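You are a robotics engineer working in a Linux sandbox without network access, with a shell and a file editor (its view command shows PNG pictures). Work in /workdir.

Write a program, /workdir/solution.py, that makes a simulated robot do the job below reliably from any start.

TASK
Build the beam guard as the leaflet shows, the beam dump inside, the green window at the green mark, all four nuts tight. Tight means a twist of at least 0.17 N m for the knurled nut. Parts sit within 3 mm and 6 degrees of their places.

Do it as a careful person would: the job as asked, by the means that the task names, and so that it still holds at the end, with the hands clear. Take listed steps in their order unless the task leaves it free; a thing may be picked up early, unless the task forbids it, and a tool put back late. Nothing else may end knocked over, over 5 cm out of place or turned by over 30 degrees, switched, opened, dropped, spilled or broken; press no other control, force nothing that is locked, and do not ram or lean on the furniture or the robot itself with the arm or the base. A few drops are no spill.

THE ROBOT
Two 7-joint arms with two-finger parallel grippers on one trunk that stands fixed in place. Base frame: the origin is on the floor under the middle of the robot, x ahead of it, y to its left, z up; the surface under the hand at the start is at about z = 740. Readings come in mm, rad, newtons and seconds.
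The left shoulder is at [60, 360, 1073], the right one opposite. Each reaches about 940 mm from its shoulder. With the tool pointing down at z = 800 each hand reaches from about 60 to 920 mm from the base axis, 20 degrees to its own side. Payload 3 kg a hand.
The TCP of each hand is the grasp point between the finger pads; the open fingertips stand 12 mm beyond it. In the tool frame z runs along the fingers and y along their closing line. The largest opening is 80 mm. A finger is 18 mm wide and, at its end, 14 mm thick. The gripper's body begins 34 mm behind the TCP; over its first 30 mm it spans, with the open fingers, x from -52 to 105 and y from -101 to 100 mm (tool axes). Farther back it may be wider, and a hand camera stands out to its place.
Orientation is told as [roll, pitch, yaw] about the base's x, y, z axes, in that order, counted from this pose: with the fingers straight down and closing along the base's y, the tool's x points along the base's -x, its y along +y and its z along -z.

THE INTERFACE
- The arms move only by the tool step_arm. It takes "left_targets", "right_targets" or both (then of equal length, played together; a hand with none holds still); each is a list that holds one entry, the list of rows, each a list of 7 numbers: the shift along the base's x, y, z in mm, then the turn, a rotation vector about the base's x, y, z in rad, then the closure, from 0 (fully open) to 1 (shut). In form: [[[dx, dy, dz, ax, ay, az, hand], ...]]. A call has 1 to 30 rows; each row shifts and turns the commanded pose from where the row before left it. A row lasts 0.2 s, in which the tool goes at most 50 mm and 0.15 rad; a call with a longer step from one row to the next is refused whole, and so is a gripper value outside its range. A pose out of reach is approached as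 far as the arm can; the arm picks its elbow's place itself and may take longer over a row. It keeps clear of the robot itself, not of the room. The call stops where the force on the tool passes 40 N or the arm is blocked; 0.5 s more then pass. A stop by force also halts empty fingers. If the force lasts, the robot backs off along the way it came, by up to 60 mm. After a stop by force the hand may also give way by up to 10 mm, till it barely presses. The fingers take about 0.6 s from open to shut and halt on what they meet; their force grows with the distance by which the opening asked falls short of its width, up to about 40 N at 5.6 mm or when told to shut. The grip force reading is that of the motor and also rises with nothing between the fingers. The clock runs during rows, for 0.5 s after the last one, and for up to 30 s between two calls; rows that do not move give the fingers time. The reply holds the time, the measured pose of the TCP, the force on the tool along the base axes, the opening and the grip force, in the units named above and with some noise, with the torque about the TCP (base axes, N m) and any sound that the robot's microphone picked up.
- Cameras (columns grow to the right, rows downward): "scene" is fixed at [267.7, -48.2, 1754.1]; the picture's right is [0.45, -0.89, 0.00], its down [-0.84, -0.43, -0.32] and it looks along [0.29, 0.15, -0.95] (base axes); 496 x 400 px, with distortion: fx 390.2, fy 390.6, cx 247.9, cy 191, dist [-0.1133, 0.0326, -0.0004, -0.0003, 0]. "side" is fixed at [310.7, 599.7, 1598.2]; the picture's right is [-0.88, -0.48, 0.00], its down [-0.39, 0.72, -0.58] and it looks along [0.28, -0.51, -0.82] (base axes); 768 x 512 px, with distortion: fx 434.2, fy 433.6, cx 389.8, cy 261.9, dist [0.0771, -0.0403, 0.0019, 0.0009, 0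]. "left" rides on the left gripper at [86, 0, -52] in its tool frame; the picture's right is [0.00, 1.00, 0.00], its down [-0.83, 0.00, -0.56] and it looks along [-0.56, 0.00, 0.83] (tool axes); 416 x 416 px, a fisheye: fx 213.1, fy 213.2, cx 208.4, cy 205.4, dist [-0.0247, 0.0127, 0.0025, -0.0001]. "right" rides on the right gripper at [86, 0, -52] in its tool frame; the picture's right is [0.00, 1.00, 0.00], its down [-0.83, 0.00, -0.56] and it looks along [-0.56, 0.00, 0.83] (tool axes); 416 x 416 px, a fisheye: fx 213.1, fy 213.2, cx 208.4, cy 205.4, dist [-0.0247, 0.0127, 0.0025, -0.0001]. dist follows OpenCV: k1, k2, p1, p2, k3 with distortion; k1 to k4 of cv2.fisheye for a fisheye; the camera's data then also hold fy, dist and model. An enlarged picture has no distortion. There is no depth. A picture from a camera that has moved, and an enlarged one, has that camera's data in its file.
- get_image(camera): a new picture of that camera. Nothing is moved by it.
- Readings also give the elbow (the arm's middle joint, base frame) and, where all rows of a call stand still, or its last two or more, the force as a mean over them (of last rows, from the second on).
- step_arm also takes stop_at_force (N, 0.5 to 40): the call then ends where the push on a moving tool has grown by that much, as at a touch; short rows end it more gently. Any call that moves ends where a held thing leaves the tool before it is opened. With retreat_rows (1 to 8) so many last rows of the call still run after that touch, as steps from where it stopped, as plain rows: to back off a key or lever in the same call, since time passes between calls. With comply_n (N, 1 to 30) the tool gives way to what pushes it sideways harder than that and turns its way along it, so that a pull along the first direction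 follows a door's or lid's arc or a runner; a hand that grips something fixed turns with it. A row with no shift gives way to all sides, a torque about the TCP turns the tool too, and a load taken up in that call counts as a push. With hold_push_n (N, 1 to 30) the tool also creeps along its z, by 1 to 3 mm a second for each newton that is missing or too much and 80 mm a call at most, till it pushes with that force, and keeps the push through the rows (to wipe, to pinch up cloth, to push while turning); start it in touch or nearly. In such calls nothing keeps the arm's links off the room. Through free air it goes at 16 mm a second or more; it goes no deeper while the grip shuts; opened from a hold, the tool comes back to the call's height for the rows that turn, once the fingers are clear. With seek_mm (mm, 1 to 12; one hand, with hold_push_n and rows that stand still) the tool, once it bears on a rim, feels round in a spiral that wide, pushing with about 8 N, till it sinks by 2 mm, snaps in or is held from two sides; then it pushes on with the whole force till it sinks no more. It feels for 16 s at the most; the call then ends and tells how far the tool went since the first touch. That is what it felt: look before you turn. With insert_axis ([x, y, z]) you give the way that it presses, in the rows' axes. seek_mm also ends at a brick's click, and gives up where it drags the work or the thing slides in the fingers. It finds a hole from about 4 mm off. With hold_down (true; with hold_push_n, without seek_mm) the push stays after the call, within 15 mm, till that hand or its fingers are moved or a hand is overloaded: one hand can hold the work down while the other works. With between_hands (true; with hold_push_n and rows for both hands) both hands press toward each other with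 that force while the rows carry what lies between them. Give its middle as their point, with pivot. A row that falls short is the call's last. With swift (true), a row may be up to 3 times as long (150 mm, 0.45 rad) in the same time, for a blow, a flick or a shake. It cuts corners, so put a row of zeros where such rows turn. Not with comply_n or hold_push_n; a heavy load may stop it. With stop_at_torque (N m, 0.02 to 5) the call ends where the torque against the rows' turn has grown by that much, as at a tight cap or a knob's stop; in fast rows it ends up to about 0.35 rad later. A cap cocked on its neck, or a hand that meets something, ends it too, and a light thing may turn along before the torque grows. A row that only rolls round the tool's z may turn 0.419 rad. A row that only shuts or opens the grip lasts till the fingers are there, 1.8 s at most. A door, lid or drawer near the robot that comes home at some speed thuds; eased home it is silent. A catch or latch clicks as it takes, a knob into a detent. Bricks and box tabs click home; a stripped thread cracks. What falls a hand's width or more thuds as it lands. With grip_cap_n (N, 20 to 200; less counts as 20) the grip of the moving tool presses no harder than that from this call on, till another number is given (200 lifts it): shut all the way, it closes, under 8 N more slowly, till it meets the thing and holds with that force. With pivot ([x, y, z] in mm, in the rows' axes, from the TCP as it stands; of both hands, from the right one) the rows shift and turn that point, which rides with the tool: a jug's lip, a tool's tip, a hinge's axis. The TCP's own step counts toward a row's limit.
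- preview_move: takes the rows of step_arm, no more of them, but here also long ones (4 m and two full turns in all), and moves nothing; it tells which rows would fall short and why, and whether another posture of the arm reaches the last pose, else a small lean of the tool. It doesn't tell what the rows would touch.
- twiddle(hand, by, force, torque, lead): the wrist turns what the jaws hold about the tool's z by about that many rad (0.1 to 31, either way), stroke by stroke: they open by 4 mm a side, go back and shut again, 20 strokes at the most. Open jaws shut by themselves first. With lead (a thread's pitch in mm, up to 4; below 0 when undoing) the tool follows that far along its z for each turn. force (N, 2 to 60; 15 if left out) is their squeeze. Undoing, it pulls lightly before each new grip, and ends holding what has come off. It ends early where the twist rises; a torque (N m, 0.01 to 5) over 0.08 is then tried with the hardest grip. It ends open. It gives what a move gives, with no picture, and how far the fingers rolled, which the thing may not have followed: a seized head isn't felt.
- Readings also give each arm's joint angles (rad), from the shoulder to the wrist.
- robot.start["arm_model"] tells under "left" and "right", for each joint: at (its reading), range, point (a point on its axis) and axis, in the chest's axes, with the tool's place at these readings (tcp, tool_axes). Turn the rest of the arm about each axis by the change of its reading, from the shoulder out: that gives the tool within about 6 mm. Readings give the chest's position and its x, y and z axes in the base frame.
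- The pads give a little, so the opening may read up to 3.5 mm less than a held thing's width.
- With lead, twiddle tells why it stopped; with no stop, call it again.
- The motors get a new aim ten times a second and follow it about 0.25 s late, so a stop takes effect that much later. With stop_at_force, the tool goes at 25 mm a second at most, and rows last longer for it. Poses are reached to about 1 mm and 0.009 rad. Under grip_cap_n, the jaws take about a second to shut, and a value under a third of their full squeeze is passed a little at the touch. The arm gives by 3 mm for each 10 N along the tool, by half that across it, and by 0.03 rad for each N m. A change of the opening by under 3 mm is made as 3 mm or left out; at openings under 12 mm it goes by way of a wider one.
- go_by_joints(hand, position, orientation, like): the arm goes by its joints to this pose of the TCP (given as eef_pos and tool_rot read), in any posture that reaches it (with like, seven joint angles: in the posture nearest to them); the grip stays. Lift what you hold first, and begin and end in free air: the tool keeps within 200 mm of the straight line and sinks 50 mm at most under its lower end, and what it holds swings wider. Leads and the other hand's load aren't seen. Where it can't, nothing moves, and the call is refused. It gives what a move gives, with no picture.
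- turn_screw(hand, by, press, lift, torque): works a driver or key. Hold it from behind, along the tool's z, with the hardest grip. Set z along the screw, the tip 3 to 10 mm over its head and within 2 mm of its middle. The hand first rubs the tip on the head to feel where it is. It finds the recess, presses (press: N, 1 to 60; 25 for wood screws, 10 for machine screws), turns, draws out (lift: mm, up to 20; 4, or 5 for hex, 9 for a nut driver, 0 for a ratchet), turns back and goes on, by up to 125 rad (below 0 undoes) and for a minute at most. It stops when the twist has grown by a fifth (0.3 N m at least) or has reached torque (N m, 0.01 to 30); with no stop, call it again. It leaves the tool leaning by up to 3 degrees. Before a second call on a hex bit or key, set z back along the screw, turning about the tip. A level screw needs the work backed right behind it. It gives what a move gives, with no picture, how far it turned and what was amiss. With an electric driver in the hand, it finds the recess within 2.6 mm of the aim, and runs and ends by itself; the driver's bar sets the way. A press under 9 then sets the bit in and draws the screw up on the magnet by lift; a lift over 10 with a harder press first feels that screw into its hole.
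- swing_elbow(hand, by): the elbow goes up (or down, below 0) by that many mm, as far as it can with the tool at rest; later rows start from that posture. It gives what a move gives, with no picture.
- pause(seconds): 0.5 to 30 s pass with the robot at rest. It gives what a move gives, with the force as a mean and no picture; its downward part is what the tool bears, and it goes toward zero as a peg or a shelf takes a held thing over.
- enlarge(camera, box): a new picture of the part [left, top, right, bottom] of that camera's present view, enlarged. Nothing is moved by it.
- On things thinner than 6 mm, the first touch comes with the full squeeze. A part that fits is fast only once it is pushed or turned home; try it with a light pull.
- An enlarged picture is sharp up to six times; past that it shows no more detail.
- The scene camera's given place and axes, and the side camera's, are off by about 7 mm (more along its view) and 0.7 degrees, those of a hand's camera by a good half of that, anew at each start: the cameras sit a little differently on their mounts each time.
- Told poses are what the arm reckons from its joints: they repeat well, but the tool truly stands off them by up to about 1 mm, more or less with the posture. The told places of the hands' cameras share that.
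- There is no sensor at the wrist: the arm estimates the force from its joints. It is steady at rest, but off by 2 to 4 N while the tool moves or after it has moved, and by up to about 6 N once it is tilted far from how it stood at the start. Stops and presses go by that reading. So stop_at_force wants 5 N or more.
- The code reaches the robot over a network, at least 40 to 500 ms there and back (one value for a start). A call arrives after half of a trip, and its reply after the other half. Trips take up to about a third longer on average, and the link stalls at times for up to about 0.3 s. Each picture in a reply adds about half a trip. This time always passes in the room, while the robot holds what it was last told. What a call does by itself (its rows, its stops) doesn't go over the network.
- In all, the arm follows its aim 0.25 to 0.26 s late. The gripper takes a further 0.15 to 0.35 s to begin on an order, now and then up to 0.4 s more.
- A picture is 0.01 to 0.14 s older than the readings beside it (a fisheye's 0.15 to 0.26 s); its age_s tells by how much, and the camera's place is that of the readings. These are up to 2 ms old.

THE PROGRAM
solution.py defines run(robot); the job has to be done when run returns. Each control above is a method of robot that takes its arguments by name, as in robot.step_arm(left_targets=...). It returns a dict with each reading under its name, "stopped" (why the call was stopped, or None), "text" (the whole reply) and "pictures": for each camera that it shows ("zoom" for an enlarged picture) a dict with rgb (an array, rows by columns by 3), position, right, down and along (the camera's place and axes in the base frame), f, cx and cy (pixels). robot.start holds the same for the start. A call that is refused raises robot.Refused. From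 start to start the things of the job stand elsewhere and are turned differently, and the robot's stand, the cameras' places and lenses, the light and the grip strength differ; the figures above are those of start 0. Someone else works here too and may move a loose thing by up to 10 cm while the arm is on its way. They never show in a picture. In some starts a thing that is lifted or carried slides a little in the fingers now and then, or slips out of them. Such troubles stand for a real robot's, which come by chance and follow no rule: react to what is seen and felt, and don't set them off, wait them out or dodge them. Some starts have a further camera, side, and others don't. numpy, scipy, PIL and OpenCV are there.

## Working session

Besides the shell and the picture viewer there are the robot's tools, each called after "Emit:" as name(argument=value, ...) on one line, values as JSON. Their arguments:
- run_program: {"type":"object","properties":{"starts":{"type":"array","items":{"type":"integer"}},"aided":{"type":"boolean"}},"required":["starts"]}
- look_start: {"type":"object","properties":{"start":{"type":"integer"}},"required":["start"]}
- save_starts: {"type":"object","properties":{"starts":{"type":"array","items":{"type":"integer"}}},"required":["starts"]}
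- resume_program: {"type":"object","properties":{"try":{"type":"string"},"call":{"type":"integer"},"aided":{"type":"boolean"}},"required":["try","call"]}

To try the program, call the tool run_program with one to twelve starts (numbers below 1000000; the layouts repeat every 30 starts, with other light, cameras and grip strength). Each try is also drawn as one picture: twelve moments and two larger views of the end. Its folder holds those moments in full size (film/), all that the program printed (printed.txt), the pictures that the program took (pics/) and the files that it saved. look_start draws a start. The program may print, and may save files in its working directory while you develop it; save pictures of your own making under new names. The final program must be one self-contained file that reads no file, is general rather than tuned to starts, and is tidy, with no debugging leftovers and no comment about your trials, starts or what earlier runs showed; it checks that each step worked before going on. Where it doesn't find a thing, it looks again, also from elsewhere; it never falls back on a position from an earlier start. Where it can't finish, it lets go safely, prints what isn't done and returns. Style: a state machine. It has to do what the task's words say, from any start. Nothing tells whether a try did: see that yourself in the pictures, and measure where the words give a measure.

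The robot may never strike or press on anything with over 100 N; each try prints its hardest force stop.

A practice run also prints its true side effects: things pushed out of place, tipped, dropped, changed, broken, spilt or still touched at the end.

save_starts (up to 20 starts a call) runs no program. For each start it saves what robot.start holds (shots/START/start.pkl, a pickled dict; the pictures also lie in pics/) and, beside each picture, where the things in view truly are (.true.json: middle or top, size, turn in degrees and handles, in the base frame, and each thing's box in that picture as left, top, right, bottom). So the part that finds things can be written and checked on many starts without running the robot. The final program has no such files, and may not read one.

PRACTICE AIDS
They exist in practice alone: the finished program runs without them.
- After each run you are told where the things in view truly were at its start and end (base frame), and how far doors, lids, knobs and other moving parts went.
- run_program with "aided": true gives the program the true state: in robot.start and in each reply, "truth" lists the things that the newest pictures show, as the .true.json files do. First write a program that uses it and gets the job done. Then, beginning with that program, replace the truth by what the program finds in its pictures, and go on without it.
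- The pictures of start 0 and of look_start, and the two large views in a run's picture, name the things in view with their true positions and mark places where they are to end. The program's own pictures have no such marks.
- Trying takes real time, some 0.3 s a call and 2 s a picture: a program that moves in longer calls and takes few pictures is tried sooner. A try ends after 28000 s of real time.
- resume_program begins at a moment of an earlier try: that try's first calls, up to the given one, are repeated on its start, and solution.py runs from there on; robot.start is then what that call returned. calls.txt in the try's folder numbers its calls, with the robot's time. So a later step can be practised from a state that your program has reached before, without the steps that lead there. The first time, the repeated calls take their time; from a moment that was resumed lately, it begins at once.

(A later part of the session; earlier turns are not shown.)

View /workdir/runs/049_start401/film.png

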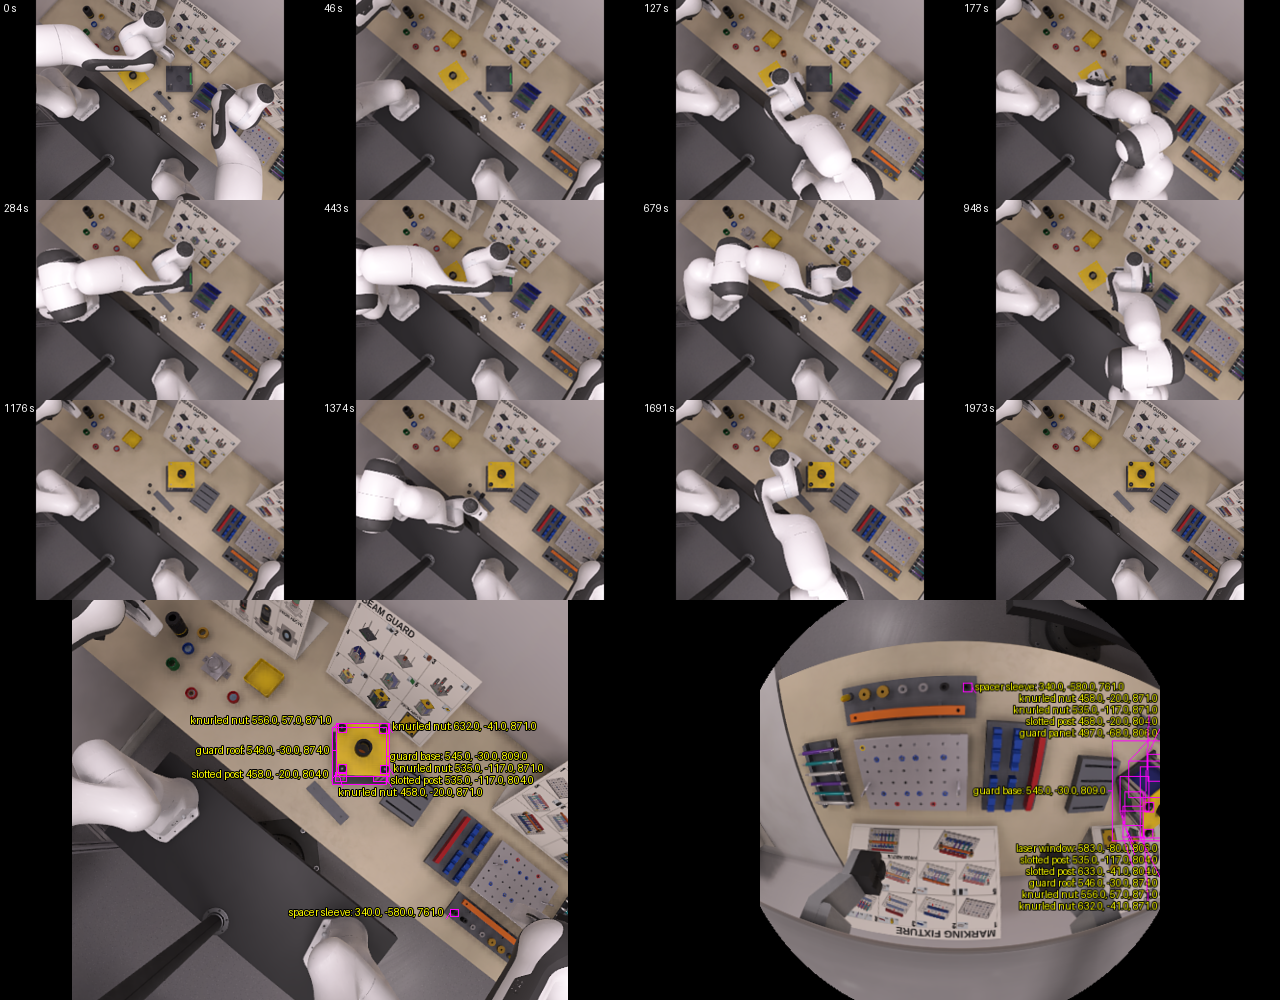

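View /workdir/runs/049_start402/film.png

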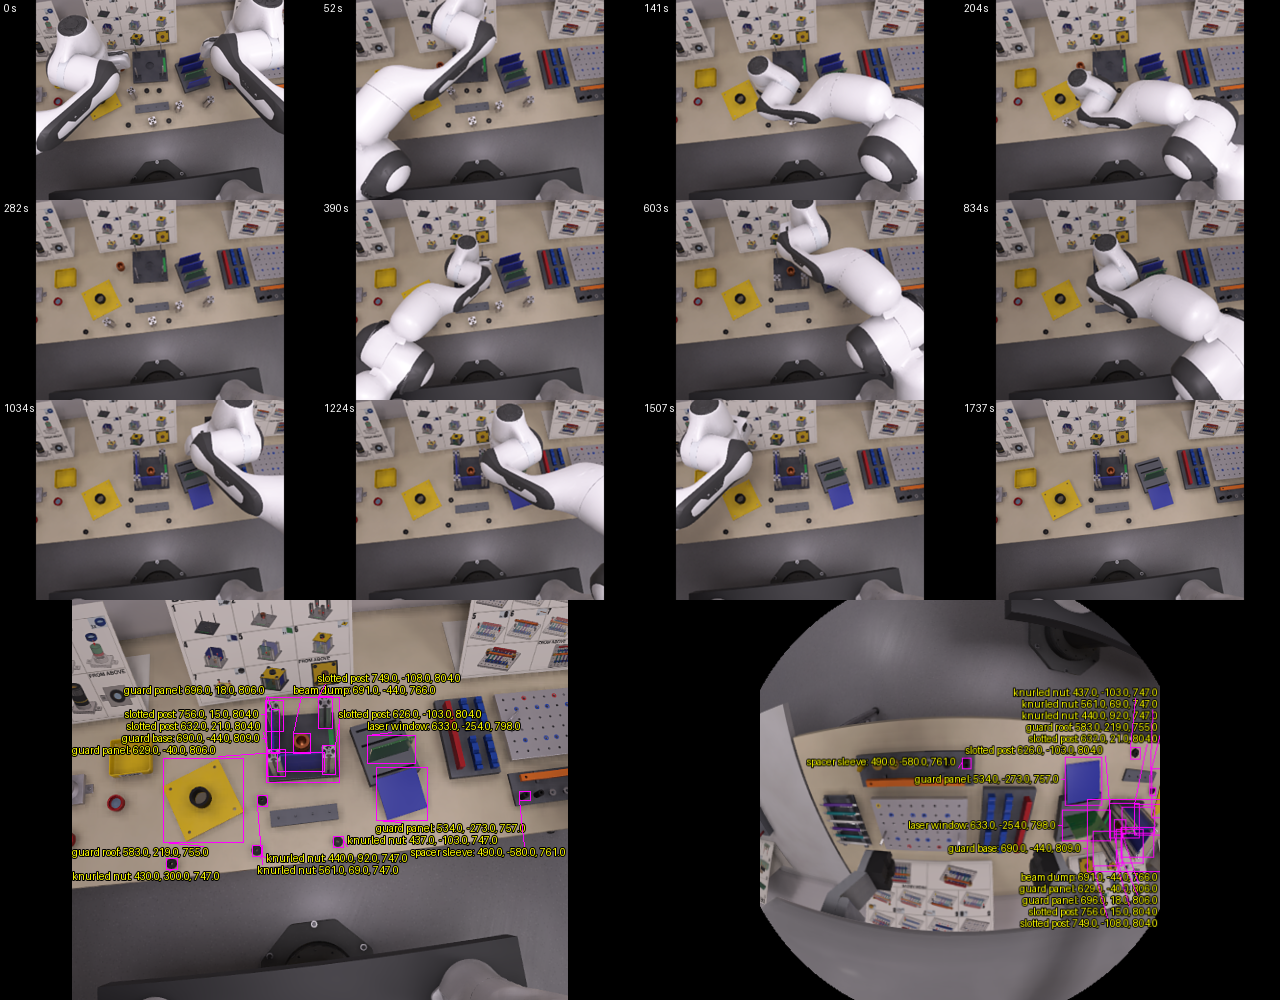

